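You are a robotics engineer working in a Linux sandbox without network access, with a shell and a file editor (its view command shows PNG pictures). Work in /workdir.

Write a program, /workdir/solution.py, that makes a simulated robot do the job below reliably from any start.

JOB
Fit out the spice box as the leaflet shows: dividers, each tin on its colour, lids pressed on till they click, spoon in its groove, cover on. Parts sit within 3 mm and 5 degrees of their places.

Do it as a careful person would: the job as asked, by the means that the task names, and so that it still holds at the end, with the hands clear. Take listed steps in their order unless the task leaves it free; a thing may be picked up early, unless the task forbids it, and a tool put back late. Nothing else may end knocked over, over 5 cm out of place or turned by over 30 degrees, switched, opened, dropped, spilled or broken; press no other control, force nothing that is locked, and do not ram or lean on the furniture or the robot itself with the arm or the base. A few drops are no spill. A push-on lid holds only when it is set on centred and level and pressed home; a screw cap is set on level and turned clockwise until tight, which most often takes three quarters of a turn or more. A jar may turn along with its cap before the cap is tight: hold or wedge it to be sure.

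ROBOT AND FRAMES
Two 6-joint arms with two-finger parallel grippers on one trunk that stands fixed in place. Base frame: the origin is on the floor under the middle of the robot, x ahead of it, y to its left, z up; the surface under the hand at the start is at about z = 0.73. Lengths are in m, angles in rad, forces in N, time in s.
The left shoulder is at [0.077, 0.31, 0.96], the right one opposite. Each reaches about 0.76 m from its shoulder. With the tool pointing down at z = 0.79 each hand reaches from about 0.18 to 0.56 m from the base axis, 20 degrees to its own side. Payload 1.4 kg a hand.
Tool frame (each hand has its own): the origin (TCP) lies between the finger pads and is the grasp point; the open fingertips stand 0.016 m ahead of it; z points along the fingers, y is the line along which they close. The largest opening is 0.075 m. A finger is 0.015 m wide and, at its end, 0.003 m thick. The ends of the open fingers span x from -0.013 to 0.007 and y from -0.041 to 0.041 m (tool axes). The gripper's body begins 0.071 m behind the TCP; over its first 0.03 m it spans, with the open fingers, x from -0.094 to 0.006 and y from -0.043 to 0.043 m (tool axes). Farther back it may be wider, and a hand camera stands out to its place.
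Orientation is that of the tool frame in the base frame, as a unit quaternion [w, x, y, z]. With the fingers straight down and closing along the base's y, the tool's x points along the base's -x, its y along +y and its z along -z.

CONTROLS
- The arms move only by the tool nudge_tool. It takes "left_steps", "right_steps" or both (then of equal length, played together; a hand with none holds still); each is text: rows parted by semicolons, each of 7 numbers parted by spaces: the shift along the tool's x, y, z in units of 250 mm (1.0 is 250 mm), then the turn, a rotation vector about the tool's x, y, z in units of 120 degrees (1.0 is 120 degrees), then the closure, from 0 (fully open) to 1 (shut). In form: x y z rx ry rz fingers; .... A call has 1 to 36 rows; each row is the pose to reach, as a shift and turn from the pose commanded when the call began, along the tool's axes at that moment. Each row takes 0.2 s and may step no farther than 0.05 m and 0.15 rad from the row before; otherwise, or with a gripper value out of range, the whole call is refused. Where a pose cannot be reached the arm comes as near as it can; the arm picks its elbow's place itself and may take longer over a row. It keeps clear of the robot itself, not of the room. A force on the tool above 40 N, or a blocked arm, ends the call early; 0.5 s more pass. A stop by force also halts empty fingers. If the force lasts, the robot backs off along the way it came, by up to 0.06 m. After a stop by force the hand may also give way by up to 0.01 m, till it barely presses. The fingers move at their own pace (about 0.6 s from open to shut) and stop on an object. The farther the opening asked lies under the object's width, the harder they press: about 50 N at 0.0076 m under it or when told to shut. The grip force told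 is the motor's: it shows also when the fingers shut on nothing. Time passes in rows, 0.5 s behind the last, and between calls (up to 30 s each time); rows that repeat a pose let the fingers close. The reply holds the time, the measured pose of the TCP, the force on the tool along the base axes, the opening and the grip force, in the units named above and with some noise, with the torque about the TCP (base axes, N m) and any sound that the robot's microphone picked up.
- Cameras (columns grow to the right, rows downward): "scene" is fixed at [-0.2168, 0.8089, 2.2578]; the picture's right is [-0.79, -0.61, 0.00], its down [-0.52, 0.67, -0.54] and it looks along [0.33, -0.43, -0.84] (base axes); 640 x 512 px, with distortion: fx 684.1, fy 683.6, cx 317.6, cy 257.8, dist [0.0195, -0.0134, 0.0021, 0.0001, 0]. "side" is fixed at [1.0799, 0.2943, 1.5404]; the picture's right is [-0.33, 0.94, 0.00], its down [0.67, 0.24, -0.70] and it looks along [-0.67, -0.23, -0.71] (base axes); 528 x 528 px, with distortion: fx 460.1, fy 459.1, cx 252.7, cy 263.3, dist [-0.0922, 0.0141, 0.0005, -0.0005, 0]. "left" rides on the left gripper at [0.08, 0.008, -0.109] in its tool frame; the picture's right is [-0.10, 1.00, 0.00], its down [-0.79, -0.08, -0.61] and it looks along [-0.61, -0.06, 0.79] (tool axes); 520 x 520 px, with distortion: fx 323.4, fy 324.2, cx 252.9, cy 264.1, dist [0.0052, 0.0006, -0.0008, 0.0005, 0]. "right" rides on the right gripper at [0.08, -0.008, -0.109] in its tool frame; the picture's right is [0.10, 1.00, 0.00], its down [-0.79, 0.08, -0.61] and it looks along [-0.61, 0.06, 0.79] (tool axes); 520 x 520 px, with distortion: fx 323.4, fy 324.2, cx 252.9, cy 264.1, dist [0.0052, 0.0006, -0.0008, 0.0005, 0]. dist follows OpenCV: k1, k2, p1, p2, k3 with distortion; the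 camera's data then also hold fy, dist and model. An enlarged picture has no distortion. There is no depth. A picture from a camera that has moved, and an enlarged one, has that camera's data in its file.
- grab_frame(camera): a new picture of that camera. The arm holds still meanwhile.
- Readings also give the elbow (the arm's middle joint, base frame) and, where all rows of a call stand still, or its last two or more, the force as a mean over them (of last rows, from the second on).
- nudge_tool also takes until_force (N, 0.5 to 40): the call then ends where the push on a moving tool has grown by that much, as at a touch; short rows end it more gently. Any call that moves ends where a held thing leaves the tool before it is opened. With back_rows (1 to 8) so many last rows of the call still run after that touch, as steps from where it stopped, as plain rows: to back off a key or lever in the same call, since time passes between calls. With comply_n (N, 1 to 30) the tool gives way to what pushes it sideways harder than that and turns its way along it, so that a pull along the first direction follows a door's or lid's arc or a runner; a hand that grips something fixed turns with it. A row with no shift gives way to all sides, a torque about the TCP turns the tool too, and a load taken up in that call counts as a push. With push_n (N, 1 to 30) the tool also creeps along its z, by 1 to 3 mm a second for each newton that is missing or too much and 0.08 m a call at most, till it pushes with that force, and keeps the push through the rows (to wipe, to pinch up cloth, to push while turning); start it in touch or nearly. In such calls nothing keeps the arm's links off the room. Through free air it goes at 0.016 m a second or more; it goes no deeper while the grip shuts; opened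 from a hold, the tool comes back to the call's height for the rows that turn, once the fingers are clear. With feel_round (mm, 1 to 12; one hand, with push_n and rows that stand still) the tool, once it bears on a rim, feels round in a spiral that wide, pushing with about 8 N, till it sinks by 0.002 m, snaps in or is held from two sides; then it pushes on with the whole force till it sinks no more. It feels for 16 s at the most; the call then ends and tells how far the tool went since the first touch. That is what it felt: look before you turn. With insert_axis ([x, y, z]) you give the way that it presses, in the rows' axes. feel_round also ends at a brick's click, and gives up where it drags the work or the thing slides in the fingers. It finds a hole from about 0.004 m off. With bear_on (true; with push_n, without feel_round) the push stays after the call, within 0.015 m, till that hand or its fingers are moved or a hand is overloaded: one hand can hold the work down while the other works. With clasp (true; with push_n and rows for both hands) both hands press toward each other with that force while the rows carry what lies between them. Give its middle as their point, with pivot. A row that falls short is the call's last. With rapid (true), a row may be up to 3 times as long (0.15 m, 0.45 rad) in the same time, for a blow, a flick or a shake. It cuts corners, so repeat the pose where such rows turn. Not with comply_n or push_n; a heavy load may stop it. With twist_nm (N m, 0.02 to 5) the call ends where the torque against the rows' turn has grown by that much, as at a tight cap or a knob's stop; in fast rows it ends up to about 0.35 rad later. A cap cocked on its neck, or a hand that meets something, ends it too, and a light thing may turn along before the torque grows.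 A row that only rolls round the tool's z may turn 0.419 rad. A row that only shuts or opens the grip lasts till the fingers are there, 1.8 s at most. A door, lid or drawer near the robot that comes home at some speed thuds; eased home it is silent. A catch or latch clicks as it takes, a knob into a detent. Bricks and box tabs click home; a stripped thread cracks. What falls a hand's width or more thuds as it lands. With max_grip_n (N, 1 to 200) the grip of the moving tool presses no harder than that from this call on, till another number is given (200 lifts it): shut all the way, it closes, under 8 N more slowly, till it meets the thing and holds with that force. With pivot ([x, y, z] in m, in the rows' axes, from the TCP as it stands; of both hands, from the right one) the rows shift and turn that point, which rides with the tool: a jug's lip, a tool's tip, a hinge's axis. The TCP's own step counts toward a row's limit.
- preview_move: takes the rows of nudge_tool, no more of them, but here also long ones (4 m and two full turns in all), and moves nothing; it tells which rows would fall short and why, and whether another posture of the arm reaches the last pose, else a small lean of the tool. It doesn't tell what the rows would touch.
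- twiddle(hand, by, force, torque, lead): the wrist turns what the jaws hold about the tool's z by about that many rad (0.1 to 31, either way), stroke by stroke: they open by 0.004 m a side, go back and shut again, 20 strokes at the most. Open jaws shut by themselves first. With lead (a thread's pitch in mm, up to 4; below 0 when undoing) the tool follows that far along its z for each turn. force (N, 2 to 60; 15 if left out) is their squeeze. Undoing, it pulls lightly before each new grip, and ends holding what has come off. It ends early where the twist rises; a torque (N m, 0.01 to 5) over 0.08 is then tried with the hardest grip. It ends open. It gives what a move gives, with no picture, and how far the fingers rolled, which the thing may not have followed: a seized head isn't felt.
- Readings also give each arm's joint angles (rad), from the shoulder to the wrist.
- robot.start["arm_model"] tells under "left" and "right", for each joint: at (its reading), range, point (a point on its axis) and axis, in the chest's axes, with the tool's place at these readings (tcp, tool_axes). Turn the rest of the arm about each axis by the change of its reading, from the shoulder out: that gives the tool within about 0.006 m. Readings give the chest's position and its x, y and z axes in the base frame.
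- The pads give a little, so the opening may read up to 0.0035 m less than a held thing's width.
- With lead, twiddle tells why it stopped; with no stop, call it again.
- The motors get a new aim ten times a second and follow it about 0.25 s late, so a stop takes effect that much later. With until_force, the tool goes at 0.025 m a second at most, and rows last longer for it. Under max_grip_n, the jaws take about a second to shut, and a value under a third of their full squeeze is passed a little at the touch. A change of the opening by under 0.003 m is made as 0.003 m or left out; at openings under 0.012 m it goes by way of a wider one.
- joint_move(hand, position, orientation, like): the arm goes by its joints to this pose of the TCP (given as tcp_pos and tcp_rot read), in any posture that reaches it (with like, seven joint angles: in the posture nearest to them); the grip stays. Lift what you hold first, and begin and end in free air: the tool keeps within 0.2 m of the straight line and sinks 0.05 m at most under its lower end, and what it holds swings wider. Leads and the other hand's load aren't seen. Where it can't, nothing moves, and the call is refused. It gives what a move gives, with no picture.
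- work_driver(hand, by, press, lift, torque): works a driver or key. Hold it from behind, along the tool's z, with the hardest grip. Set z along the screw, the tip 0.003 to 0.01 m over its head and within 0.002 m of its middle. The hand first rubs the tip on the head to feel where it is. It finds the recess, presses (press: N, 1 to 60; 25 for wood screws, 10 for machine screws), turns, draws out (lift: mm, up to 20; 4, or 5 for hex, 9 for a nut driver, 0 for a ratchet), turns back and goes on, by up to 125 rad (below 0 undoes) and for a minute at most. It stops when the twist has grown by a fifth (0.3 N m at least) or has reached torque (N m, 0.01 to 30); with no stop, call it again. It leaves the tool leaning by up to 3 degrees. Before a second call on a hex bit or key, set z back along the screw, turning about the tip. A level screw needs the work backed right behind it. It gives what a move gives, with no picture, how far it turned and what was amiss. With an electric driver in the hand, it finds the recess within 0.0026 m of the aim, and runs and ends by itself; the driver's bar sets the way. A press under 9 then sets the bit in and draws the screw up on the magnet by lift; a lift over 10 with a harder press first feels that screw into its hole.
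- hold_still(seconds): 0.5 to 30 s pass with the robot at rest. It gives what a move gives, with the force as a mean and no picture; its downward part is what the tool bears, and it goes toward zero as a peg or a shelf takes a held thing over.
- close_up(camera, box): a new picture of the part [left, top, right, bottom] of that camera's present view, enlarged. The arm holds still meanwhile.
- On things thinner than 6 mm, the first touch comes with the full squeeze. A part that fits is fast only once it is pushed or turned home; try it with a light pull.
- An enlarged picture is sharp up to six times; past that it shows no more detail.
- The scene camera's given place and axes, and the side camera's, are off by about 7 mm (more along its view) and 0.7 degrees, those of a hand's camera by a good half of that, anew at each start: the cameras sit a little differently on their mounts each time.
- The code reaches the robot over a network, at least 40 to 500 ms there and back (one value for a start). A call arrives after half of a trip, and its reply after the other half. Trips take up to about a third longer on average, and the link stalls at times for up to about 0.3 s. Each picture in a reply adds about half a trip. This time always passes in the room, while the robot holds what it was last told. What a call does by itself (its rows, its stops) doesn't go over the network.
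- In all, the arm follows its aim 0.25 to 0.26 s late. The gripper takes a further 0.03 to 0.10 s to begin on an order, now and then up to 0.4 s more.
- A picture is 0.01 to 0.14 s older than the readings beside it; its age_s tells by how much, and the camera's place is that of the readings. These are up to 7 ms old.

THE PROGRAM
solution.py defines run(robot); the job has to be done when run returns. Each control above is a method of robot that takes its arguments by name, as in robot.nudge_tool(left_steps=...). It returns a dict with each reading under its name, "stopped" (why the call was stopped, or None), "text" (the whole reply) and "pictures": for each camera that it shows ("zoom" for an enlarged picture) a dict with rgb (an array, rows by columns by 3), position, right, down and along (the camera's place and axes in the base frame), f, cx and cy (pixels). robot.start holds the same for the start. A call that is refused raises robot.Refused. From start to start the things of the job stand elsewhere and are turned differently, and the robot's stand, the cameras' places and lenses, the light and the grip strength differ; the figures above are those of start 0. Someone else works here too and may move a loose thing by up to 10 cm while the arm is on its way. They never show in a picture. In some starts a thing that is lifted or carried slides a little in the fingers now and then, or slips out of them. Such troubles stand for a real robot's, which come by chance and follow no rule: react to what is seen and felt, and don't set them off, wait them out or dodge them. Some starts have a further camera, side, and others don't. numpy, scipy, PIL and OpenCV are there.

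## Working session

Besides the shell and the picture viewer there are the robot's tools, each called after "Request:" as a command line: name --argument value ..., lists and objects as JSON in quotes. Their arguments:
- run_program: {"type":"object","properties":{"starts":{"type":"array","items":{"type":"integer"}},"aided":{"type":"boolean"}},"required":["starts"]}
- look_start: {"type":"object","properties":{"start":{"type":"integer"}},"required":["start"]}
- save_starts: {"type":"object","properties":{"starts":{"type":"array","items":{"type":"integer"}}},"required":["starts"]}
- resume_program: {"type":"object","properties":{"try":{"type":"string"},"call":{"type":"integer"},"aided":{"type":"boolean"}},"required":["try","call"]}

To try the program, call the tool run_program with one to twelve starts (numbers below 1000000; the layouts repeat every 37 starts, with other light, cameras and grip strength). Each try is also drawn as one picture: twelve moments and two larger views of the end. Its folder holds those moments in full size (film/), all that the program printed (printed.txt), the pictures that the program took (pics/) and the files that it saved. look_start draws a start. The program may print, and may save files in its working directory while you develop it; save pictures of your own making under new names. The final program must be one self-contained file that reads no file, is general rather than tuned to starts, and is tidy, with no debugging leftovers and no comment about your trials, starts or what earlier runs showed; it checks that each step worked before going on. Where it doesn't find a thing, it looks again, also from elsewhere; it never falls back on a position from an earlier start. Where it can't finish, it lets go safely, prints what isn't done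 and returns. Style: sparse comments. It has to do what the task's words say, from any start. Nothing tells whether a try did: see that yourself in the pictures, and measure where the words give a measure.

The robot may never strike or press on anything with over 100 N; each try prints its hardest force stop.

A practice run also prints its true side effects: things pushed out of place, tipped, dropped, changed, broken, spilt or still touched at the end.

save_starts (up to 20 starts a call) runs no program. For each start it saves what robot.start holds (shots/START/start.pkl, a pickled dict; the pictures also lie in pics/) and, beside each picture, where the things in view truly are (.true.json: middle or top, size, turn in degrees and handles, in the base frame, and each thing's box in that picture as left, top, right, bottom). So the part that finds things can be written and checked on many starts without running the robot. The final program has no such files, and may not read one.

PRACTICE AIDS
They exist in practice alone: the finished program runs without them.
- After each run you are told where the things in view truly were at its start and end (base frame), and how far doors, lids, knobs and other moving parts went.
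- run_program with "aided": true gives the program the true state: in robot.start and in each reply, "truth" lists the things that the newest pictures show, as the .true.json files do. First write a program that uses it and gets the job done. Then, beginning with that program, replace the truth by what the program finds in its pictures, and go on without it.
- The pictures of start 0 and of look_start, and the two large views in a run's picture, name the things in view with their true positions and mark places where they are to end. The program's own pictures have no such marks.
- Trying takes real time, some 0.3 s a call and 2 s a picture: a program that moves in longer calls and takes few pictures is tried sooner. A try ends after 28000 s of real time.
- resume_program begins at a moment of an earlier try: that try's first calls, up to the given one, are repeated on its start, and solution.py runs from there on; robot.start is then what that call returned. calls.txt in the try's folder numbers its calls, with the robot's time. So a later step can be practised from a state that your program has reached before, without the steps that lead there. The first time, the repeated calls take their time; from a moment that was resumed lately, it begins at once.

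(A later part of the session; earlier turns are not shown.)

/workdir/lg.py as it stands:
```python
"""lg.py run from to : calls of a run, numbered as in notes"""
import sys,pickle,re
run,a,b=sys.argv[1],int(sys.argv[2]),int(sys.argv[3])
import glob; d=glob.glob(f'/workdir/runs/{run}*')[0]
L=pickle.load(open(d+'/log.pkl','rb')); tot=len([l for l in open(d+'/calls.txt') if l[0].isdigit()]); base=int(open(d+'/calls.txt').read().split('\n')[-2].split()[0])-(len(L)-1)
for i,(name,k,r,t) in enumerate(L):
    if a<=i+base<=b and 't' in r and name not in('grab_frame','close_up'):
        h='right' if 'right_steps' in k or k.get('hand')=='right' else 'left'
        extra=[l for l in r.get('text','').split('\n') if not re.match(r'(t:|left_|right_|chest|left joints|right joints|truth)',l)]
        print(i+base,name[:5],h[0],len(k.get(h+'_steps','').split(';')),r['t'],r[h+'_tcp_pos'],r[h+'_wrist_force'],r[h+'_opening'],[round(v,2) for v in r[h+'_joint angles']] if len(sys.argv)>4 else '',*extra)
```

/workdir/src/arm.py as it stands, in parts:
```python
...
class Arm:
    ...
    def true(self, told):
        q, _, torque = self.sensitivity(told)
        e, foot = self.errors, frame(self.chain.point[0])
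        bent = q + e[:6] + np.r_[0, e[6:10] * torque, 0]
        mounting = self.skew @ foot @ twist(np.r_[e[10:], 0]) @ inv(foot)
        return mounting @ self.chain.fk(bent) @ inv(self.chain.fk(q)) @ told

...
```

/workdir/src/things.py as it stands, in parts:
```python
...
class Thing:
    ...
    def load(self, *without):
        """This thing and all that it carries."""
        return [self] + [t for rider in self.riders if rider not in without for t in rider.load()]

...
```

```bash
cd /workdir && for s in 0 3 8 12; do echo == $s; grep -E "cost|TROUBLE|SHORT|rests|find|others" runs/032_start$s/notes.txt | sed 's/| *[0-9.]*\/[0-9]* *| .* c / c /' | cut -c1-150 > tmp/n$s.txt; done; cat tmp/n0.txt
```

```text
== 0
== 3
== 8
== 12
long divider left final cost 0.63 lean 0 bend 1.80 0.85 t 74.9 call 40
  rests -0.7 -0.8 -0.0 -2.2 -0.0 -0.1  c 66
   others
short divider left final cost 1.63 lean 20 bend 1.97 0.91 t 134.3 call 67
  rests 1.3 0.4 -0.1 1.7 0.3 -0.1  c 95
   others
short divider left final cost 1.24 lean 15 bend 2.11 0.87 t 186.6 call 96
  rests 1.3 1.9 -0.1 2.5 -0.2 -0.2  c 121
   others
short divider left inside cost 1.52 lean 15 bend 0.86 0.86 t 234.0 call 121
  rests -0.8 1.3 -0.1 2.2 -0.2 -0.3  c 135
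   others
red tin right relay cost 0.05 lean 5 bend 1.11 1.23 t 255.1 call 136
red tin left final cost 0.93 lean 25 bend 1.91 0.89 t 289.6 call 147
  rests -1.3 0.1 0.6 -0.8 -0.0 0.2  c 181
   others
yellow tin left final cost 0.65 lean 20 bend 1.50 0.90 t 351.3 call 182
  rests -0.2 -0.0 -0.9 -0.5 0.0 -0.1  c 222
   others 0.61/144:-0.8,0.8
green tin left final cost 0.65 lean 20 bend 1.09 0.92 t 424.0 call 223
  rests 0.1 -0.5 -0.4 -0.7 -0.7 0.0  c 253
   others 0.49/86:-1.2,1.7 0.53/118:-0.8,-0.4
blue tin left final cost 0.37 lean 15 bend 1.30 1.05 t 479.2 call 254
  rests 0.0 -0.0 0.3 -0.0 0.3 -0.2  c 295
   others 0.60/142:-0.2,0.5 0.55/114:0.4,-0.1 0.82/42:0.4,-0.1
black tin right relay cost 0.01 lean 0 bend 1.45 1.23 t 551.7 call 296
black tin left final cost 0.20 lean 10 bend 1.08 1.01 t 589.4 call 310
  rests -0.4 -0.7 0.3 0.8 -1.3 0.1  c 341
   others 0.62/126:-0.3,0.2 0.57/146:0.8,-0.6 0.60/64:1.3,-0.5 0.66/175:0.1,-0.0
purple tin right relay cost 0.01 lean 0 bend 1.72 1.23 t 647.1 call 342
purple tin left final cost 0.26 lean 10 bend 1.08 1.09 t 680.7 call 353
  rests -1.7 0.9 0.5 0.4 -0.4 0.3  c 378
   others 0.64/141:-0.5,0.0 0.58/140:0.7,-0.6 0.61/131:1.4,-0.5 0.56/81:0.2,0.4 0.57/122:1.7,-1.1
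lid of the blue tin right final cost 1.56 lean 30 bend 2.45 0.85 t 731.9 call 379
  rests -2.8 1.2 -0.7 -0.7 0.8 0.0  c 415
   others 0.66/154:-0.0,0.3 0.59/129:0.8,-0.7 0.67/116:1.8,-0.6 0.59/139:1.2,-1.1 0.66/165:-1.7,-0.8
lid of the blue tin left inside cost 0.52 lean 15 bend 1.05 1.05 t 809.8 call 415
  rests -1.2 0.4 0.8 0.1 -2.7 0.3  c 437
   others 0.65/154:-0.2,0.4 0.60/142:0.9,-0.4 0.67/88:0.9,-0.7 0.58/138:1.3,-1.1 0.57/127:-2.4,-0.3
purple tin left inside cost 0.51 lean 10 bend 1.09 1.09 t 852.8 call 438
  rests 0.1 -0.9 -1.0 -0.6 0.9 0.1  c 466
   others 0.67/117:-0.1,0.4 0.62/159:0.8,-0.4 0.53/104:0.7,-0.2 0.47/61:-1.1,-1.5 0.55/136:1.2,-1.0
lid of the green tin left final cost 1.44 lean 30 bend 0.77 1.27 t 897.7 call 467
  rests 2.6 0.8 -0.6 2.4 -0.4 0.1  c 511
   others 0.58/119:-0.2,0.4 0.54/134:0.3,-0.5 0.50/50:-0.9,-1.3 0.54/107:0.8,-0.4 0.54/113:0.4,0.7
lid of the green tin left inside cost 0.86 lean 20 bend 0.95 0.95 t 980.2 call 511
  rests 0.4 1.0 1.4 -1.0 -1.6 0.1  c 526
   others 0.61/135:0.4,0.1 0.51/131:0.1,-0.5 0.47/52:-1.2,-0.9 0.53/122:0.7,-0.5 0.59/128:0.4,0.9
lid of the purple tin left final cost 0.53 lean 15 bend 0.69 1.24 t 1003.8 call 527
  rests -3.4 1.8 -1.6 -0.9 -0.3 0.1  c 571
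   others 0.66/139:-0.0,0.1 0.48/89:-0.4,-0.5 0.45/74:-0.2,0.3 0.48/97:-0.6,-1.1 0.53/132:0.3,-0.3
lid of the purple tin left inside cost 0.33 lean 10 bend 1.10 1.10 t 1081.5 call 571
  rests 0.3 0.5 -0.2 -0.3 -2.6 0.1  c 596
   others 0.68/171:0.0,-0.1 0.63/118:0.7,-1.2 0.53/95:0.5,-0.5 0.49/90:-1.2,-0.6 0.57/144:1.8,-0.8
lid of the red tin right relay cost 0.09 lean 5 bend 0.83 1.32 t 1118.7 call 597
lid of the red tin left final cost 0.96 lean 25 bend 1.40 0.93 t 1153.4 call 608
  rests 0.6 1.5 -0.1 1.6 0.4 0.3  c 666
   others 0.69/173:0.9,-1.1 0.57/85:1.1,-0.6 0.55/110:-1.3,-0.6 0.66/107:1.7,-0.7 0.45/49:-0.2,0.2
lid of the black tin right relay cost 0.85 lean 25 bend 0.79 1.71 t 1253.2 call 667
TROUBLE the lid of the black tin is not where it was c 672
 find lid of the black tin 0 2 0.85 c 677
lid of the black tin right relay cost 0.31 lean 0 bend 0.77 1.10 t 1281.8 call 677
lid of the black tin left final cost 0.26 lean 0 bend 1.29 1.00 t 1318.3 call 688
  rests 2.3 1.0 0.2 -0.5 1.2 0.1  c 732
   others 0.79/164:-1.1,1.3 0.64/163:0.9,-0.9 0.54/91:1.3,0.0 0.63/103:-1.8,-0.8 0.63/126:-0.1,0.4
lid of the black tin left inside cost 0.43 lean 10 bend 0.98 0.98 t 1395.6 call 732
  rests -0.9 0.2 0.4 0.8 -0.6 -0.1  c 753
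   others 0.77/106:-1.2,1.3 0.65/137:0.9,-1.3 0.85/159:1.1,-0.2 0.71/147:-1.6,-0.8 0.69/130:-0.2,0.4
lid of the yellow tin right relay cost 2.89 lean 35 bend 0.52 1.38 t 1430.0 call 754
lid of the yellow tin left final cost 0.71 lean -10 bend 1.24 0.81 t 1468.7 call 768
  rests 0.5 -0.7 0.1 0.1 -1.5 0.2  c 799
   others 0.79/159:-1.2,1.4 0.65/98:0.7,-0.4 0.74/153:-1.8,-0.6 0.64/132:-0.9,-1.0 0.58/62:-0.3,0.3
spoon left final cost 0.53 lean 0 bend 1.97 1.41 t 1531.3 call 800
SHORT t: 1585.1
TROUBLE stopped in row 6 (left hand): the force on the tool passed its limit at 43 N (the readings are from after the stop); the commanded pose is now
SHORT t: 1626.4
TROUBLE stopped in row 3 (left hand): the force on the tool passed its limit at 42 N (the readings are from after the stop); the commanded pose is now
SHORT t: 1662.5
TROUBLE stopped in row 4 (left hand): the force on the tool passed its limit at 41 N (the readings are from after the stop); the commanded pose is now
SHORT t: 1703.7
TROUBLE stopped in row 5 (left hand): the force on the tool passed its limit at 42 N (the readings are from after the stop); the commanded pose is now
SHORT t: 1746.2
TROUBLE stopped in row 11 (left hand): the force on the tool passed its limit at 40 N (the readings are from after the stop); the commanded pose is no
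SHORT t: 1788.8
TROUBLE stopped in row 8 (left hand): the force on the tool passed its limit at 42 N (the readings are from after the stop); the commanded pose is now
TROUBLE the box is not where it was c 969
```

View /workdir/runs/032_start0/film.png

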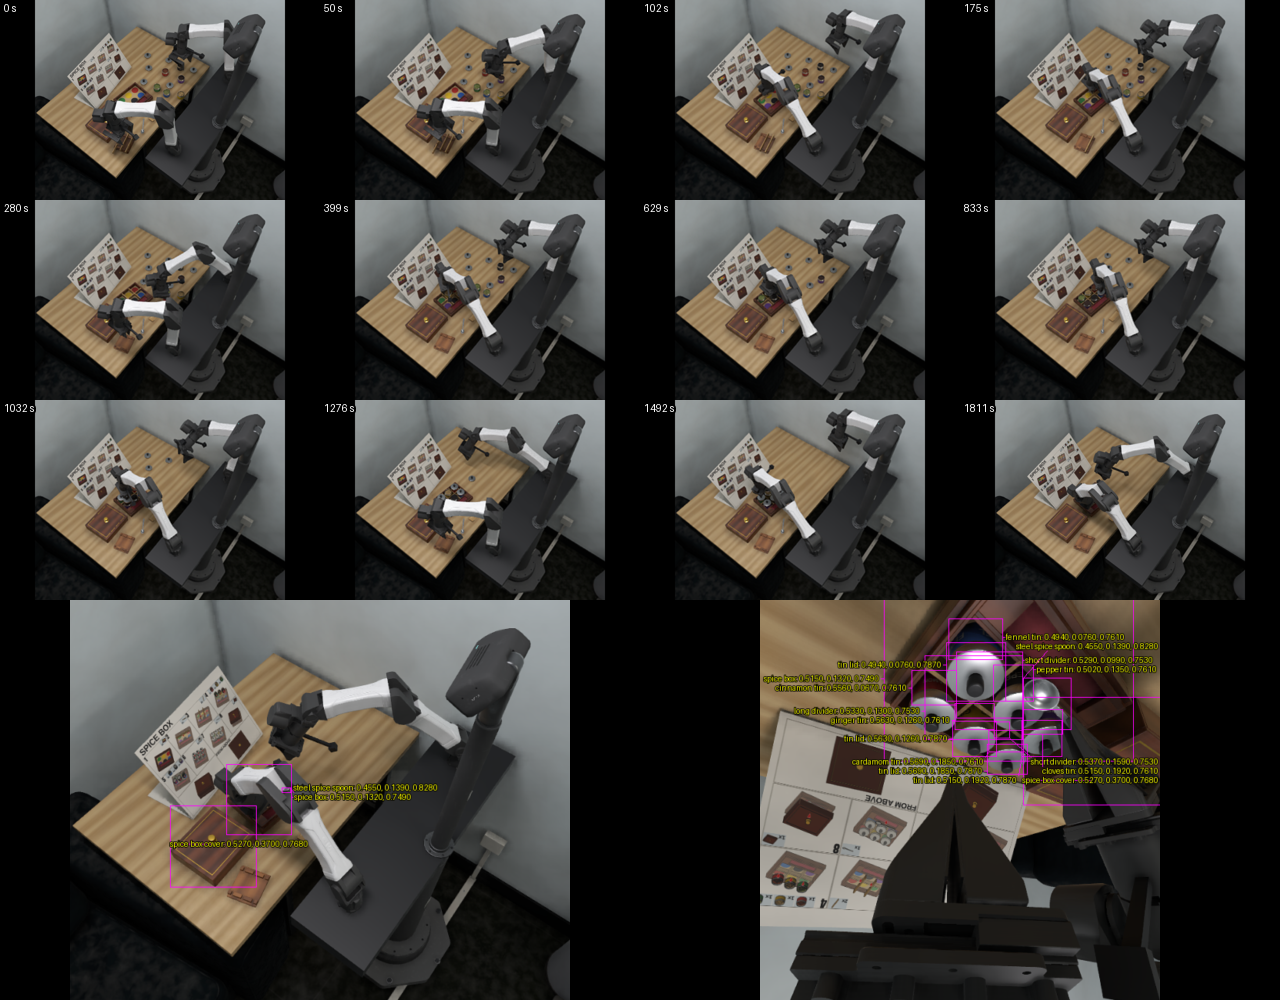

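```bash
cd /workdir && sed -n '/^spoon/,$p' runs/032_start0/notes.txt | sed 's/|[^|]*| F/F/' | cut -c1-170 | head -24; echo; sed -n '/^spoon/,$p' runs/032_start3/notes.txt | sed 's/|[^|]*| F/F/' | cut -c1-170 | head -20; echo; sed -n '/^spoon/,$p' runs/032_start12/notes.txt | head -20; tail -12 runs/032_start12/notes.txt | cut -c1-150
```

```text
spoon left final cost 0.53 lean 0 bend 1.97 1.41 t 1531.3 call 800
 seen 0.92/107 -1.6 -2.2 0.6 1.5 0.6 0.3 c 802
 seen 0.92/107 -1.3 -1.1 -2.5 -0.4 1.0 0.3 c 804
 trim 2 -0.1 0.2 -0.1 0.2
 grip 0.0051 50.1
  obs 1.7 2.5 62.7 -0.1 0.1 -1.0 | 0.74/70 0.8 -0.1 2.8 0.1 0.5 -0.1 F 2.5 c 812
  obs 1.8 -0.3 26.9 0.1 -0.6 0.2 | 0.83/86 0.9 -0.4 2.7 0.1 -0.1 0.1 F 2.0 c 815
  obs 0.0 0.4 9.1 0.2 -0.1 0.3 | 0.68/71 0.8 -0.5 2.3 0.1 0.0 0.2 F 5.2 c 818
  obs 0.2 0.1 9.6 -0.4 0.4 0.5 | 0.78/76 0.8 -0.7 2.5 0.2 1.5 0.4 F 15.5 c 821
  obs 0.5 0.1 10.2 -0.5 0.8 0.4 | 0.83/79 0.7 -0.6 2.6 0.2 3.4 0.4 F 27.7 c 824
  obs -0.6 -1.3 9.2 -1.0 -0.6 0.1 | 0.54/43 1.6 -0.7 4.9 0.2 4.3 0.4 F 31.4 c 827
SHORT t: 1585.1
TROUBLE stopped in row 6 (left hand): the force on the tool passed its limit at 43 N (the readings are from after the stop); the commanded pose is now the measured one c 
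  obs 2.5 -4.6 53.4 -0.9 1.2 -0.6 | 0.49/68 -0.0 -0.5 -0.4 0.2 5.5 0.5 F 1.8 c 833
  obs 0.8 -0.7 25.6 0.1 1.5 0.1 | 0.76/83 -0.9 -0.6 1.9 0.3 6.6 0.5 F 1.1 c 836
  obs -0.2 1.7 10.6 0.4 0.6 0.3 | 0.75/80 -0.2 -0.6 2.3 0.3 7.0 0.6 F 3.8 c 839
  obs 0.5 1.6 10.4 0.1 1.4 0.5 | 0.92/90 0.2 -0.7 2.4 0.4 9.5 0.6 F 17.6 c 842
  obs 4.6 2.5 10.1 0.2 1.4 0.5 | 0.87/89 -0.2 -0.6 2.0 0.4 13.7 0.5 F 27.6 c 845
  obs 6.1 2.6 9.4 0.5 0.3 0.6 | 0.92/94 -1.0 -0.5 0.4 0.5 18.6 0.5 F 28.8 c 848
  obs 8.1 3.0 8.4 1.6 -1.8 0.7 | 0.71/82 -2.1 -0.3 -1.3 0.6 24.1 0.6 F 29.5 c 851
  obs 8.3 1.4 12.0 2.7 -1.7 -1.6 | 0.79/77 -2.0 -0.3 -0.3 0.6 28.9 0.6 F 36.0 c 854
SHORT t: 1626.4
TROUBLE stopped in row 3 (left hand): the force on the tool passed its limit at 42 N (the readings are from after the stop); the commanded pose is now the measured one c 
  obs -0.9 -6.7 55.7 0.7 -4.0 -1.4 | 0.33/54 -4.9 -0.6 -6.1 0.6 25.7 0.5 F 1.5 c 860

spoon right final cost 1.20 lean 20 bend 1.17 0.87 t 1326.7 call 743
 seen 0.99/115 1.1 1.6 0.0 -0.6 -0.2 0.2 c 746
 seen 0.95/110 -2.7 0.7 -2.1 -0.4 0.6 -0.3 c 748
 trim 1 0.6 -1.0 -1.2 -0.1
 grip 0.0048 56.5
  obs 3.9 1.4 61.9 -0.2 0.1 -0.5 | 0.74/90 -1.7 0.0 0.6 -0.7 1.4 -0.2 F 0.9 c 756
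  obs 0.9 1.0 28.1 0.1 0.3 0.1 | 0.76/85 -1.6 -0.0 1.1 -0.7 1.9 -0.2 F 0.3 c 759
  obs 0.0 1.1 10.2 0.1 2.4 -0.2 | 0.85/94 -1.4 -0.1 1.7 -0.7 4.1 -0.2 F 2.5 c 762
  obs -3.2 3.1 9.9 0.6 2.1 -0.2 | 0.82/92 -1.6 -0.1 1.5 -0.7 5.1 -0.2 F 15.1 c 765
  obs -3.6 3.2 10.1 1.4 2.4 -0.3 | 0.82/91 -1.8 -0.1 1.7 -0.7 5.9 -0.1 F 22.3 c 768
  obs -3.6 3.3 10.4 1.6 2.6 -0.2 | 0.75/84 -1.7 -0.1 2.0 -0.8 6.8 -0.1 F 27.7 c 771
  obs 2.8 1.7 3.8 2.0 -0.2 -0.2 | 0.35/38 0.5 0.1 2.7 -0.8 4.8 0.0 F 29.6 c 774
  obs 3.7 1.6 5.2 2.5 -0.5 -0.2 | 0.39/40 1.5 0.1 3.6 -0.8 3.7 0.1 F 34.7 c 778
SHORT t: 1392.5
TROUBLE stopped in row 8 (right hand): the force on the tool passed its limit at 41 N (the readings are from after the stop); the commanded pose is now the measured one c
  obs 4.9 -10.0 59.1 -0.5 -0.1 -0.1 | 0.40/53 0.1 -0.1 2.3 -0.8 4.0 0.0 F 1.2 c 784
  obs -0.7 0.5 26.5 -0.2 0.9 -0.2 | 0.60/67 0.4 0.1 3.6 -0.9 5.2 -0.1 F 1.2 c 787
  obs -3.8 2.9 12.6 -0.3 0.0 0.1 | 0.71/79 0.7 0.1 2.7 -0.9 4.7 0.1 F 8.0 c 790
  obs -6.5 3.7 10.4 1.4 1.1 -0.1 | 0.79/88 -0.9 0.0 1.5 -0.9 4.0 -0.0 F 18.4 c 793
  obs -7.7 3.6 10.3 2.4 2.3 -0.2 | 0.87/98 -1.8 -0.0 1.2 -0.9 3.6 0.0 F 23.4 c 796

   TRUTH [('spice box', [0.422, 0.184, 0.749]), ('pepper tin', [0.422, 0.196, 0.762]), ('tin lid', [0.422, 0.196, 0.788])]
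  rests 1.0 0.7 -0.1 1.3 0.9 0.2 | 0.65/130 | 0.46/567 0.1 0.3 0.1 -0.0 -0.0 -0.0 0.68/829 -0.6 -0.7 0.7 0.0 -0.0 0.1 c 660
   others 0.70/145:-1.1,0.6 0.69/124:1.5,0.6 0.56/92:-1.4,-0.6 0.66/136:1.6,1.0 0.69/104:-0.8,-0.7
TROUBLE the spoon is out of reach c 661
TROUBLE the spoon is out of reach c 661
TROUBLE the spoon is out of reach c 661
TROUBLE the spoon is out of reach c 661
TROUBLE the spoon is out of reach c 661
TROUBLE the spoon is out of reach c 661
TROUBLE the spoon is out of reach c 661
TROUBLE the spoon is out of reach c 661
TROUBLE the spoon is out of reach c 661
```

```bash
cd /workdir && for s in 0 3 12; do echo == $s; grep -E "push|TRUTH|^lid" runs/032_start$s/notes.txt | awk '/push/{if ($0 ~ /snap/) printf "%s:%s snap ", $2,$5; last=$2":"$5; next} /TRUTH/{n=split($0,a,"lid"); printf "(%s) z=%s ", last, substr(a[n],length(a[n])-8,6); next} {printf "\n%s %s %s %s ", $4,$6,$7,$11}'; echo; done
```

```text
== 0

blue right final 30 17:19.1] snap (17:19.1]) z= 0.787 
blue left inside 15 
green left final 30 17:19.0] snap (17:19.0]) z= 0.788 
green left inside 20 
purple left final 15 17:20.7] snap (17:20.7]) z= 0.787 
purple left inside 10 
red right relay 5 
red left final 25 17:19.3] snap (17:19.3]) z= 0.763 (33:35.4]) z= 0.761 (33:35.4]) z= 0.766 
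black right relay 25 
black right relay 0 
black left final 0 17:18.4] snap (17:18.4]) z= 0.762 
black left inside 10 
yellow right relay 35 
yellow left final -10 17:21.2] snap (17:21.2]) z= 0.787 
== 3

blue right final -10 17:19.7] snap (17:19.7]) z= 0.787 
yellow right relay 25 
yellow left final -5 17:21.6] snap (17:21.6]) z= 0.787 
black right final 25 17:19.7] snap (17:19.7]) z= 0.787 
purple right relay 30 
purple left final 5 17:21.0] snap (17:21.0]) z= 0.761 
red right final 25 17:19.3] snap (17:19.3]) z= 0.791 (33:35.5]) z= 0.793 (33:34.3]) z=, 0.79 (27:27.4]) z= 0.788 (27:27.4]) z= 0.793 
green right relay 35 
green left final 0 17:20.7] snap (17:20.7]) z= 0.762 
== 12

red right final 20 17:20.1] snap (17:20.1]) z= 0.787 
red left inside 0 
purple left final 5 17:19.5] snap (17:19.5]) z= 0.761 
green left final 25 17:17.0] snap (17:17.0]) z= 0.788 
yellow right final 25 17:19.5] snap (17:19.5]) z= 0.787 
blue right final 30 17:20.6] snap (17:20.6]) z= 0.764 (30:33.2]) z= 0.763 (30:33.4]) z= 0.762 (30:33.4]) z= 0.768 
black left final 0 17:18.8] snap (17:18.8]) z= 0.788 
```

```bash
cd /workdir && f() { sed -n "/$2/,/rests/p" runs/032_start$1/notes.txt | sed 's/|[^|]*| F/F/' | grep -v -E "push (10|21|24|30)" | cut -c1-150; }; f 0 "lid of the red tin left"; f 3 "lid of the red"; f 12 "lid of the blue"
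```

```text
lid of the red tin left final cost 0.96 lean 25 bend 1.40 0.93 t 1153.4 call 608
 seen 0.94/100 -0.4 1.9 0.4 -0.0 -0.0 0.0 c 611
 seen 0.95/82 0.5 0.5 0.2 -0.0 -0.1 0.0 c 613
 trim 1 -1.1 0.6 1.3 -0.1
 grip 0.0135 49.5
  obs 2.6 0.4 39.8 -0.2 -1.2 -0.7 | 0.58/84 1.0 -0.1 0.5 -0.1 -1.7 -0.1 F 2.0 c 620
   tin 0.73/179:-0.3,0.0
  obs -3.1 -0.6 10.7 -0.0 -2.1 0.0 | 0.62/91 0.8 -0.1 -0.1 -0.0 -0.3 -0.1 F 0.3 c 624
  obs 0.8 -1.3 4.6 -0.1 -4.3 -0.2 | 0.74/108 0.2 0.1 0.5 0.2 -0.6 -0.1 F -1.2 c 627
  obs 4.1 -0.1 2.9 0.2 -0.3 -0.3 | 0.72/104 0.3 0.3 0.2 0.4 -0.6 -0.0 F -0.6 c 630
  push 17 [2.6, -2.2, 19.3] snap
  obs 2.7 0.1 2.2 0.5 0.4 -0.2 | 0.66/93 0.4 0.3 0.0 0.7 -0.1 -0.0 F -0.8 c 635
   TRUTH [('cinnamon tin', [0.558, 0.066, 0.763])]
  obs 0.8 0.5 -0.2 0.3 -0.1 -0.2 | 0.60/87 0.9 0.1 -0.2 0.8 -0.5 -0.1 F 4.5 c 639
  push 17 [-1.5, 0.4, 19.5] 
  push 27 [-0.3, 0.5, 27.2] 
  push 33 [7.2, -3.5, 35.4] 
  obs -2.6 0.8 0.4 0.3 -0.4 -0.1 | 0.71/101 0.3 0.1 2.0 0.8 -1.5 -0.1 F 0.8 c 649
   TRUTH [('cinnamon tin', [0.553, 0.068, 0.761])]
  obs 0.3 0.5 4.4 0.5 -0.4 -0.2 | 0.65/91 1.0 0.1 1.0 1.0 -1.0 -0.1 F -3.0 c 653
   TRUTH [('cinnamon tin', [0.556, 0.067, 0.766])]
  obs 3.4 -0.1 3.9 0.3 0.1 0.0 | 0.74/104 1.0 0.3 0.9 1.3 -0.8 -0.0 F 1.3 c 658
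  obs 0.2 1.2 0.1 0.5 -0.0 0.2 | 0.73/104 1.1 0.4 0.8 1.5 -0.7 -0.0 F 1.3 c 662
  rests 0.6 1.5 -0.1 1.6 0.4 0.3 | 0.73/144 | 0.52/643 -0.4 -0.0 0.1 0.0 0.0 0.0 0.65/512 2.0 -0.2 1.8 0.0 0.1 -0.2 c 666
lid of the red tin right final cost 1.42 lean 25 bend 1.40 0.71 t 1082.9 call 598
 seen 0.94/101 1.1 -2.2 -0.1 0.0 -0.0 0.0 c 601
 seen 0.93/80 -0.1 0.1 -0.1 0.1 -0.0 0.0 c 603
 trim 0 -1.2 0.3 -0.3 0.3
 grip 0.0132 56.1
  obs -1.3 0.7 37.3 0.3 -0.0 0.6 | 0.57/88 1.7 -0.1 -2.7 -0.2 -1.1 0.3 F -0.2 c 609
   tin 0.67/140:1.4,0.7
  obs -1.2 -2.5 12.6 0.5 -4.0 -0.1 | 0.62/93 1.7 -0.1 -2.6 -0.3 -1.4 0.3 F -0.8 c 613
  obs 1.5 -3.2 3.3 0.3 -4.4 -0.2 | 0.59/89 1.8 -0.3 -2.5 -0.5 -1.8 0.2 F 1.8 c 616
  obs 1.7 -0.9 0.5 0.1 -0.3 -0.3 | 0.63/94 1.6 -0.7 -2.3 -0.7 -1.7 0.2 F 2.3 c 619
  push 17 [1.5, 1.7, 19.3] snap
  obs 3.2 -0.9 3.7 -0.3 0.5 -0.3 | 0.60/90 0.6 -0.8 -2.1 -0.9 -0.7 0.2 F 0.0 c 624
   TRUTH [('cinnamon tin', [0.527, 0.031, 0.765]), ('tin lid', [0.527, 0.031, 0.791])]
  obs 0.2 -1.3 -1.0 -0.5 -0.8 -0.3 | 0.68/92 1.7 -0.9 -2.5 -1.2 -1.3 0.2 F 2.0 c 628
  push 17 [2.8, 2.0, 20.2] 
  push 27 [-0.7, -0.9, 27.7] 
  push 33 [9.0, 7.3, 35.5] 
  obs 3.4 -0.8 4.4 -0.9 -1.5 -0.3 | 0.73/105 1.8 -0.9 -0.6 -1.3 -1.9 0.2 F -0.4 c 638
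   TRUTH [('cinnamon tin', [0.527, 0.032, 0.767]), ('tin lid', [0.527, 0.032, 0.793])]
  obs -0.2 2.2 1.2 -0.3 0.4 -0.1 | 0.73/108 1.5 -1.0 -0.6 -1.5 -1.4 0.2 F 0.3 c 642
  push 17 [1.8, 2.1, 21.0] 
  push 27 [1.5, 1.6, 27.9] 
  push 33 [-0.9, 0.6, 34.3] 
  obs 1.2 1.7 2.6 -0.6 -0.5 -0.1 | 0.67/98 2.1 -1.1 -0.7 -1.7 -2.2 0.2 F 0.7 c 652
   TRUTH [('cinnamon tin', [0.524, 0.033, 0.764]), ('tin lid', [0.524, 0.033, 0.79])]
TROUBLE the lid of the red tin does not click c 653
  obs -4.1 -0.7 40.3 -0.5 0.9 -0.4 | 0.74/111 2.7 -0.7 -1.4 -1.7 -1.9 0.2 F -1.6 c 657
   tin 0.43/88:1.4,0.7
  obs -0.7 -2.5 11.1 0.5 2.5 -0.0 | 0.51/78 1.1 -0.9 -1.2 -1.8 4.7 0.1 F -0.3 c 661
  obs -4.7 -3.6 0.3 0.7 -1.1 -0.3 | 0.71/105 -0.9 -1.1 -0.4 -1.9 6.9 0.1 F -1.8 c 664
  obs 3.6 0.9 5.1 0.5 -1.1 -0.1 | 0.74/108 -0.7 -1.1 -0.3 -1.9 6.3 0.1 F -0.5 c 667
  push 17 [3.4, 3.6, 18.7] 
  push 27 [6.8, 6.8, 27.4] 
  obs -3.2 0.8 0.1 -0.3 0.3 0.1 | 0.68/101 -0.9 -1.1 -0.2 -2.0 6.3 0.1 F -1.0 c 675
   TRUTH [('cinnamon tin', [0.52, 0.03, 0.762]), ('tin lid', [0.52, 0.03, 0.788])]
  obs 0.3 1.5 4.8 -0.2 -0.4 0.3 | 0.77/114 -1.0 -1.1 -0.1 -2.1 6.1 0.1 F -3.7 c 679
   TRUTH [('cinnamon tin', [0.523, 0.032, 0.767]), ('tin lid', [0.523, 0.032, 0.793])]
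  obs 1.3 0.3 4.9 0.2 -0.0 -0.2 | 0.66/95 -1.0 -1.2 -0.3 -2.1 6.4 0.1 F 1.4 c 684
  obs -1.9 -0.7 -0.5 0.1 0.1 -0.2 | 0.70/102 -1.1 -1.2 -0.1 -2.1 6.3 0.1 F 2.4 c 688
  obs 0.2 -0.7 -0.3 0.1 -0.3 -0.3 | 0.77/113 -1.4 -1.1 0.2 -2.2 5.9 0.1 F 1.5 c 692
  rests 0.9 -0.5 -0.7 -1.3 -0.3 -0.2 | 0.73/144 | 0.50/622 0.0 0.1 0.1 -0.1 -0.1 0.0 0.53/481 -0.3 -0.3 1.4 -0.0 0.1 0.1 c 696
lid of the blue tin right final cost 1.57 lean 30 bend 0.89 0.87 t 1064.1 call 563
 seen 0.90/96 0.2 -0.3 -2.2 0.0 0.0 0.0 c 566
 seen 0.94/81 -0.3 -0.4 -0.0 0.0 -0.1 0.0 c 568
 trim 0 -0.9 -0.6 -0.2 -0.2
 grip 0.0133 57.4
  obs 2.3 -1.4 41.4 0.3 -2.0 -0.6 | 0.50/73 3.7 0.2 -2.8 0.0 -2.3 -0.2 F 1.8 c 574
   tin 0.59/142:-0.4,-0.5
  obs -2.7 -1.1 11.6 -0.5 -3.9 0.0 | 0.52/76 4.2 -0.0 -2.7 -0.0 -2.4 -0.2 F 0.0 c 578
  obs 0.4 -0.1 3.6 -0.9 -3.8 -0.1 | 0.51/76 4.3 -0.2 -3.2 -0.1 -2.0 -0.2 F 1.1 c 581
  obs 3.7 1.1 3.4 -0.3 -0.5 -0.1 | 0.51/77 3.8 -0.3 -3.0 -0.2 -1.7 -0.2 F 1.7 c 584
  push 17 [3.8, 4.4, 20.6] snap
  obs 1.6 1.3 2.1 -0.3 -1.9 -0.1 | 0.55/82 4.3 -0.5 -3.1 -0.3 -3.7 -0.2 F 0.2 c 589
   TRUTH [('fennel tin', [0.359, 0.189, 0.764])]
  obs -0.3 1.7 -0.2 -0.1 0.1 -0.1 | 0.59/87 4.2 -0.6 -2.9 -0.4 -3.7 -0.2 F -1.3 c 593
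  push 17 [0.1, -1.4, 19.6] 
  push 27 [5.4, 8.4, 28.9] 
  obs -0.9 0.2 1.5 -0.4 -1.6 -0.3 | 0.60/87 4.5 -0.7 -2.8 -0.5 -5.8 -0.2 F 0.5 c 602
   TRUTH [('fennel tin', [0.359, 0.187, 0.763])]
  obs 1.1 1.7 1.2 0.0 -0.7 -0.1 | 0.61/89 4.8 -0.8 -2.7 -0.6 -6.4 -0.2 F 0.4 c 606
  push 17 [-0.9, -1.7, 19.8] 
  push 27 [4.3, 7.7, 28.7] 
  obs -1.4 0.9 0.3 -0.3 -2.6 -0.3 | 0.62/90 5.1 -0.9 -2.0 -0.6 -8.9 -0.2 F 0.1 c 615
   TRUTH [('fennel tin', [0.358, 0.186, 0.762])]
  obs 0.9 0.4 6.4 -0.4 -2.2 -0.3 | 0.60/86 4.6 -0.9 -2.2 -0.6 -7.9 -0.2 F -2.5 c 619
   TRUTH [('fennel tin', [0.36, 0.189, 0.768])]
  obs 0.0 0.7 1.1 -0.2 4.3 -0.1 | 0.58/83 2.8 -0.4 -3.1 -0.6 -3.4 -0.2 F -1.6 c 623
  rests -2.0 0.6 -0.7 -0.6 2.1 -0.0 | 0.67/117 | 0.62/847 0.0 -0.1 0.0 -0.1 0.1 -0.0 0.63/667 0.4 0.6 0.2 0.0 -0.0 -0.0 c 627
```

```bash
cd /workdir && ls tmp | head -100; ls start0 start0/pics; python -c "
import json
d=json.load(open('shots/0/pics/000_side.true.json')) if __import__('os').path.exists('shots/0/pics/000_side.true.json') else None
for t in (d if isinstance(d,list) else d.get('things',d)): print(t)
" | cut -c1-250
```

```text
a.jpg
a4.pkl
b.jpg
ba.pkl
ba.py
c1.py
d1.py
d2.py
d3.py
d4.py
d5.py
d6.py
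dry0.pkl
f1.py
f2.py
f3.py
finger.pkl
ik1.py
ik2.py
k.py
k1.pkl
k1.py
k2.py
k3.py
k4.py
kd.pkl
kin0.py
kp.py
kp2.py
log.pkl
m1.py
m2.py
m3.py
m4.py
m5.py
m6.py
m_left_0.jpg
m_left_12.jpg
m_left_24.jpg
m_left_36.jpg
m_right_0.jpg
m_right_12.jpg
m_right_24.jpg
m_right_36.jpg
m_scene_0.jpg
m_scene_12.jpg
m_scene_24.jpg
m_scene_36.jpg
m_side_0.jpg
m_side_12.jpg
m_side_24.jpg
m_side_36.jpg
mont.py
n0.txt
n12.txt
n3.txt
n8.txt
notes.txt
o1.jpg
o3.jpg
ortho.py
s4.py
s5.py
s6.py
s7.py
t1.py
t2.py
t3.py
t4.py
t5.py
t6.py
t7.py
tile.py
vv.pkl
xs.py
start0:
pics

start0/pics:
000_left.json
000_left.png
000_right.json
000_right.png
000_scene.json
000_scene.png
000_side.json
000_side.png
{'name': 'spice box', 'centre': [0.515, 0.132, 0.749], 'size': [0.199, 0.176, 0.038], 'yaw': -97.0, 'tilt': 0, 'foot_top_z': [0.73, 0.768], 'box': [207, 282, 329, 384]}
{'name': 'long divider', 'centre': [0.387, 0.411, 0.749], 'size': [0.18, 0.005, 0.026], 'yaw': -75.0, 'tilt': 0, 'foot_top_z': [0.736, 0.762], 'box': [367, 311, 451, 325]}
{'name': 'short divider', 'centre': [0.355, 0.402, 0.749], 'size': [0.12, 0.005, 0.026], 'yaw': -75.0, 'tilt': 0, 'foot_top_z': [0.736, 0.762], 'box': [379, 300, 435, 312]}
{'name': 'short divider', 'centre': [0.322, 0.393, 0.749], 'size': [0.12, 0.005, 0.026], 'yaw': -75.0, 'tilt': 0, 'foot_top_z': [0.736, 0.762], 'box': [377, 288, 432, 300]}
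{'name': 'cardamom tin', 'centre': [0.441, -0.033, 0.751], 'size': [0.047, 0.047, 0.042], 'yaw': -157.0, 'tilt': 0, 'foot_top_z': [0.73, 0.772], 'box': [200, 271, 222, 298]}
{'name': 'ginger tin', 'centre': [0.277, -0.081, 0.751], 'size': [0.047, 0.047, 0.042], 'yaw': -19.0, 'tilt': 0, 'foot_top_z': [0.73, 0.772], 'box': [210, 223, 229, 247]}
{'name': 'cinnamon tin', 'centre': [0.477, -0.176, 0.751], 'size': [0.047, 0.047, 0.042], 'yaw': -102.0, 'tilt': 0, 'foot_top_z': [0.73, 0.772], 'box': [138, 267, 160, 293]}
{'name': 'cloves tin', 'centre': [0.352, -0.193, 0.751], 'size': [0.047, 0.047, 0.042], 'yaw': 137.0, 'tilt': 0, 'foot_top_z': [0.73, 0.772], 'box': [157, 232, 178, 256]}
{'name': 'pepper tin', 'centre': [0.421, -0.284, 0.751], 'size': [0.047, 0.047, 0.042], 'yaw': -115.0, 'tilt': 0, 'foot_top_z': [0.73, 0.772], 'box': [111, 241, 133, 265]}
{'name': 'fennel tin', 'centre': [0.362, -0.037, 0.751], 'size': [0.047, 0.047, 0.042], 'yaw': 23.0, 'tilt': 0, 'foot_top_z': [0.73, 0.772], 'box': [213, 249, 233, 274]}
{'name': 'steel spice spoon', 'centre': [0.339, 0.245, 0.733], 'size': [0.108, 0.021, 0.006], 'yaw': 124.0, 'tilt': 0, 'foot_top_z': [0.73, 0.736], 'box': [316, 281, 360, 295]}
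{'name': 'spice box cover', 'centre': [0.528, 0.37, 0.768], 'size': [0.199, 0.176, 0.075], 'yaw': -88.0, 'tilt': 0, 'foot_top_z': [0.73, 0.805], 'box': [322, 311, 437, 423]}
{'name': 'tin lid', 'centre': [0.555, -0.028, 0.742], 'size': [0.052, 0.05, 0.024], 'yaw': 154.0, 'tilt': 0, 'foot_top_z': [0.73, 0.754], 'box': [181, 317, 206, 337]}
{'name': 'tin lid', 'centre': [0.39, -0.114, 0.742], 'size': [0.052, 0.05, 0.024], 'yaw': -167.0, 'tilt': 0, 'foot_top_z': [0.73, 0.754], 'box': [179, 258, 200, 275]}
{'name': 'tin lid', 'centre': [0.335, -0.327, 0.742], 'size': [0.052, 0.05, 0.024], 'yaw': -169.0, 'tilt': 0, 'foot_top_z': [0.73, 0.754], 'box': [116, 225, 135, 241]}
{'name': 'tin lid', 'centre': [0.687, -0.237, 0.742], 'size': [0.052, 0.05, 0.024], 'yaw': -78.0, 'tilt': 0, 'foot_top_z': [0.73, 0.754], 'box': [65, 336, 91, 358]}
```

```bash
cd /workdir && cat tmp/tile.py; ls runs/00[1-3]*/pics | head -40; ./py tmp/tile.py tmp/a.jpg 1 1040 runs/032_start0/d0818.png runs/032_start3/d0762.png
```

```text
import sys, cv2, numpy as np
out=sys.argv[1]; cols=int(sys.argv[2]); W=int(sys.argv[3]); fs=sys.argv[4:]
T=[]
for f in fs:
    im=cv2.imread(f); sc=W/max(im.shape[:2]); im=cv2.resize(im,None,fx=sc,fy=sc,interpolation=cv2.INTER_AREA if sc<1 else cv2.INTER_CUBIC)
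    T.append((im,f))
H=max(t.shape[0] for t,_ in T)
U=[]
for im,f in T:
    t=np.zeros((H,W,3),np.uint8); t[:im.shape[0],:im.shape[1]]=im[:H,:W]
    cv2.putText(t,f.split('/')[-1][:-4],(3,15),0,0.5,(0,255,255),1); U.append(t)
while len(U)%cols: U.append(np.zeros((H,W,3),np.uint8))
cv2.imwrite(out,np.vstack([np.hstack(U[i:i+cols]) for i in range(0,len(U),cols)]))
000_left.json
000_left.png
000_right.json
000_right.png
000_scene.json
000_scene.png
000_side.json
000_side.png
```

View /workdir/tmp/a.jpg

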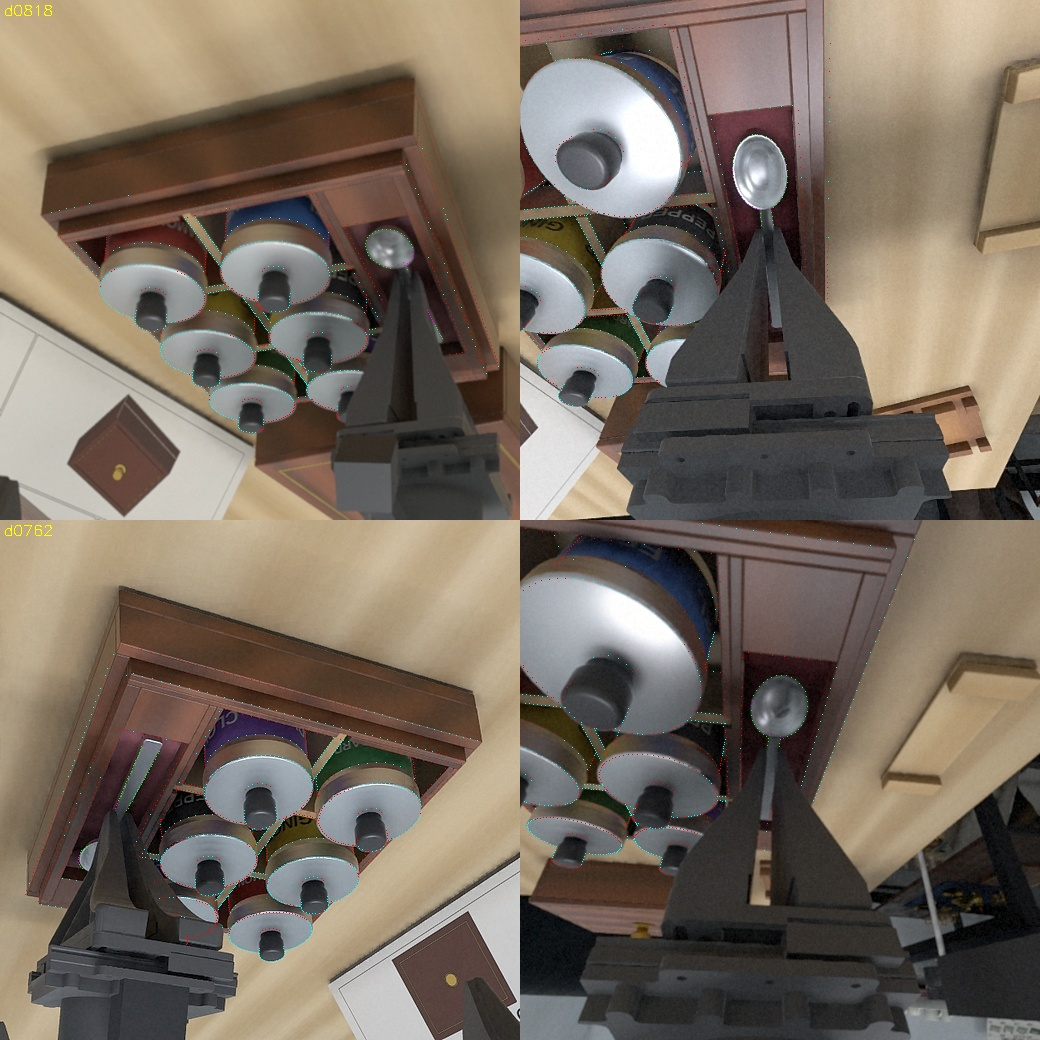

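```bash
cd /workdir && ls runs | head -20; ls runs/001*/ runs/002*/ runs/003*/ | head -60; ls runs/00*/pics/*zoom* 2>/dev/null | head -30
```

```text
002_start1
004_start4
005_start4
006_start4
007_start4
008_start4
009_start4
010_start4
011_start11
011_start31
012_start0
012_start1
012_start12
012_start13
012_start18
012_start20
012_start21
012_start23
012_start3
012_start8
runs/002_start1/:
pics
runs/004_start4/pics/001_zoom.json
runs/004_start4/pics/001_zoom.png
runs/005_start4/pics/001_zoom.json
runs/005_start4/pics/001_zoom.png
runs/005_start4/pics/002_zoom.json
runs/005_start4/pics/002_zoom.png
runs/005_start4/pics/003_zoom.json
runs/005_start4/pics/003_zoom.png
runs/005_start4/pics/004_zoom.json
runs/005_start4/pics/004_zoom.png
runs/005_start4/pics/005_zoom.json
runs/005_start4/pics/005_zoom.png
runs/005_start4/pics/006_zoom.json
runs/005_start4/pics/006_zoom.png
runs/005_start4/pics/007_zoom.json
runs/005_start4/pics/007_zoom.png
runs/005_start4/pics/008_zoom.json
runs/005_start4/pics/008_zoom.png
runs/005_start4/pics/009_zoom.json
runs/005_start4/pics/009_zoom.png
runs/007_start4/pics/007_zoom.json
runs/007_start4/pics/007_zoom.png
runs/007_start4/pics/011_zoom.json
runs/007_start4/pics/011_zoom.png
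runs/007_start4/pics/016_zoom.json
runs/007_start4/pics/016_zoom.png
runs/007_start4/pics/021_zoom.json
runs/007_start4/pics/021_zoom.png
runs/007_start4/pics/026_zoom.json
runs/007_start4/pics/026_zoom.pngls: cannot access 'runs/001*/': No such file or directory
ls: cannot access 'runs/003*/': No such file or directory
```

```bash
cd /workdir && ./py tmp/tile.py tmp/a.jpg 3 330 runs/005_start4/pics/00[1-9]_zoom.png
```

```text
(no output)
```

View /workdir/tmp/a.jpg

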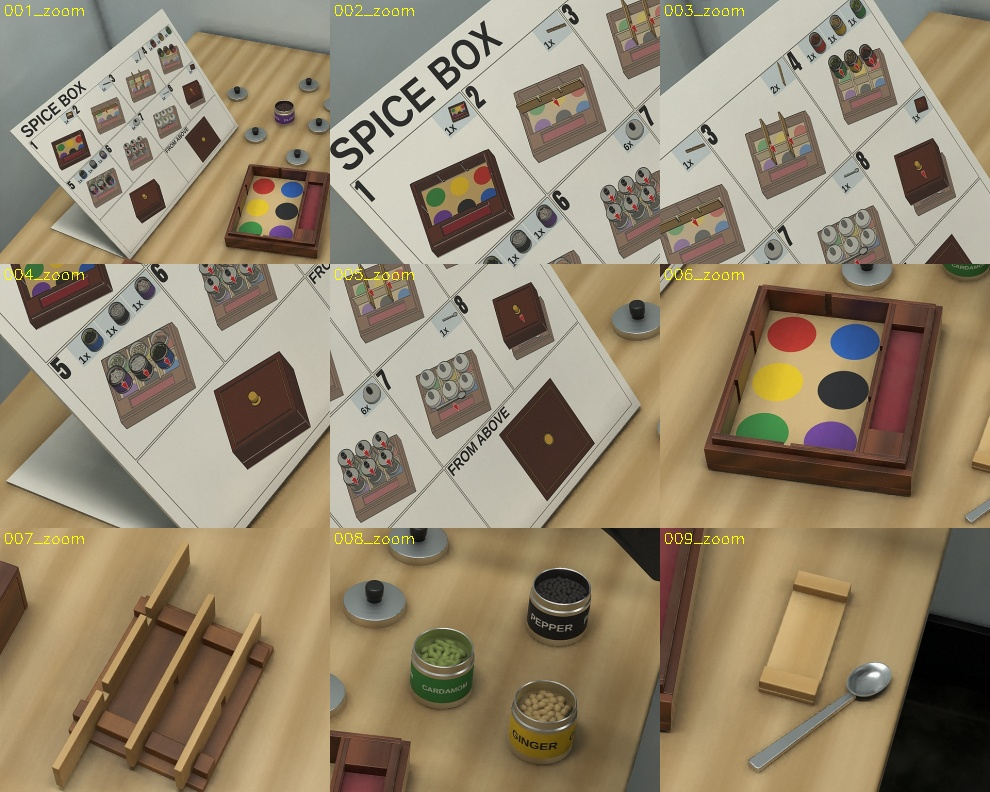

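```bash
cd /workdir && sed -n '/^red tin/,$p' runs/032_start8/notes.txt | cut -c1-200; ./py lg.py 032_start8 186 198 j | cut -c1-220;  grep -E "cost|TROUBLE|rests" runs/032_start8/notes.txt | cut -c1-110
```

```text
red tin right final cost 5.98 lean 40 bend 0.99 0.54 t 306.9 call 182
 seen 0.71/109 -3.1 -0.1 1.7 0.1 -0.1 0.0 c 185
 seen 0.79/121 0.1 0.2 0.1 -0.0 -0.1 0.0 c 187
 trim 0 -0.0 0.3 -0.2 -0.1
 grip 0.0455 57.4
  obs -12.0 -1.3 59.0 -0.8 0.9 -0.3 | 0.58/135 -0.2 -0.2 -0.6 -0.1 0.0 -0.1 | 0.74/630 -6.6 7.1 0.4 -0.3 0.6 0.6 0.76/888 8.4 -2.0 -2.2 0.1 -0.3 -0.3 | F -1.5 c 193
  obs -2.9 0.6 35.3 0.3 -0.2 -0.2 | 0.71/167 -2.4 -0.1 0.3 -0.0 0.4 -0.1 | 0.76/865 0.1 -0.0 -0.0 -0.0 -0.0 -0.0 0.70/544 -0.9 3.5 2.6 0.0 -0.2 -0.1 | F -0.1 c 196
SHORT t: 342.7
TROUBLE stopped in row 7 (right hand): the force on the tool passed its limit at 40 N (the readings are from after the stop); the commanded pose is now the measured one c 197
SHORT t: 343.9
186 nudge r 15 323.6 [0.6664, -0.3528, 0.7905] [-1.9, -0.4, 2.0] 0.0659 [-0.1, 1.01, 0.0, 1.24, 0.11, 1.53, -0.01]
188 nudge r 2 325.4 [0.6682, -0.353, 0.7907] [1.2, -0.1, 3.3] 0.0455 [-0.1, 1.01, 0.0, 1.24, 0.1, 1.53, -0.01]
189 nudge r 5 327.0 [0.6677, -0.3532, 0.8041] [0.1, -0.5, -4.2] 0.0455 [-0.1, 0.99, 0.0, 1.23, 0.14, 1.53, -0.01]
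190 nudge r 20 331.6 [0.61, 0.0512, 0.8601] [-8.0, -4.7, -0.5] 0.0455 [0.57, 1.2, 0.0, 0.58, 0.6, 1.61, 0.09]
191 nudge l 16 336.3 [0.3709, 0.3631, 1.0159] [-3.3, -3.8, -3.0] 0.0748 [-0.4, 0.01, 0.0, 1.71, 1.2, 0.95, -1.22]
194 nudge r 14 340.2 [0.6223, 0.0592, 0.8412] [-6.8, -4.2, -0.1] 0.0455 [0.57, 1.3, 0.0, 0.48, 0.57, 1.6, 0.1]
197 nudge r 18 342.7 [0.623, 0.0584, 0.8185] [6.4, 3.2, -1.5] 0.0455 [0.57, 1.34, 0.0, 0.46, 0.55, 1.6, 0.09] stops so far: 1, the hardest at 40 N stopped in row 7 (right hand): the force on the tool passed its limit at 
198 nudge r 11 343.9 [0.6217, 0.0583, 0.8199] [1.4, 0.6, -2.4] 0.0455 [0.57, 1.34, 0.0, 0.46, 0.56, 1.6, 0.09] stops so far: 2, the hardest at 40 N stopped in row 4 (right hand): the force on the tool passed its limit at
long divider left final cost 7.54 lean -20 bend 1.18 0.39 t 60.1 call 40
  rests -0.5 -1.6 -0.1 -2.6 0.0 -0.1 | 0.96/438 | 0.80/466 0.1 0.1 -0.0 0.0 -0.0 -0.0 0.98/527 -0.2 1.5 2.0 0.
short divider left final cost 3.01 lean 25 bend 1.67 0.74 t 126.9 call 76
  rests 0.4 0.9 -0.4 1.4 0.0 0.0 | 0.90/251 | 0.57/452 -0.0 -0.6 -0.1 -0.1 0.0 0.2 0.77/536 -1.1 -2.0 2.7 0.4 
short divider left final cost 2.42 lean 20 bend 1.82 0.82 t 173.5 call 105
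  rests -0.4 2.4 -0.3 2.0 -0.3 -0.7 | 0.93/263 | 0.65/628 0.1 -0.3 -0.0 -0.1 0.0 0.2 0.78/696 -1.1 -2.0 3.7 0.
short divider left inside cost 2.58 lean 20 bend 0.91 0.91 t 278.1 call 157
  rests -3.6 2.2 -0.5 2.0 0.4 0.4 | 0.95/269 | 0.60/580 -0.0 -0.2 0.0 -0.1 0.0 0.2 0.61/565 1.1 1.1 0.7 0.1 -0
short divider left inside cost 2.52 lean 20 bend 0.83 0.83 t 291.3 call 169
  rests -1.1 1.0 0.1 1.7 0.2 0.1 | 0.96/272 | 0.63/612 -0.1 -0.2 0.0 -0.1 0.0 0.2 0.75/657 -0.7 -1.0 2.5 0.5 -
red tin right final cost 5.98 lean 40 bend 0.99 0.54 t 306.9 call 182
TROUBLE stopped in row 7 (right hand): the force on the tool passed its limit at 40 N (the readings are from a
```

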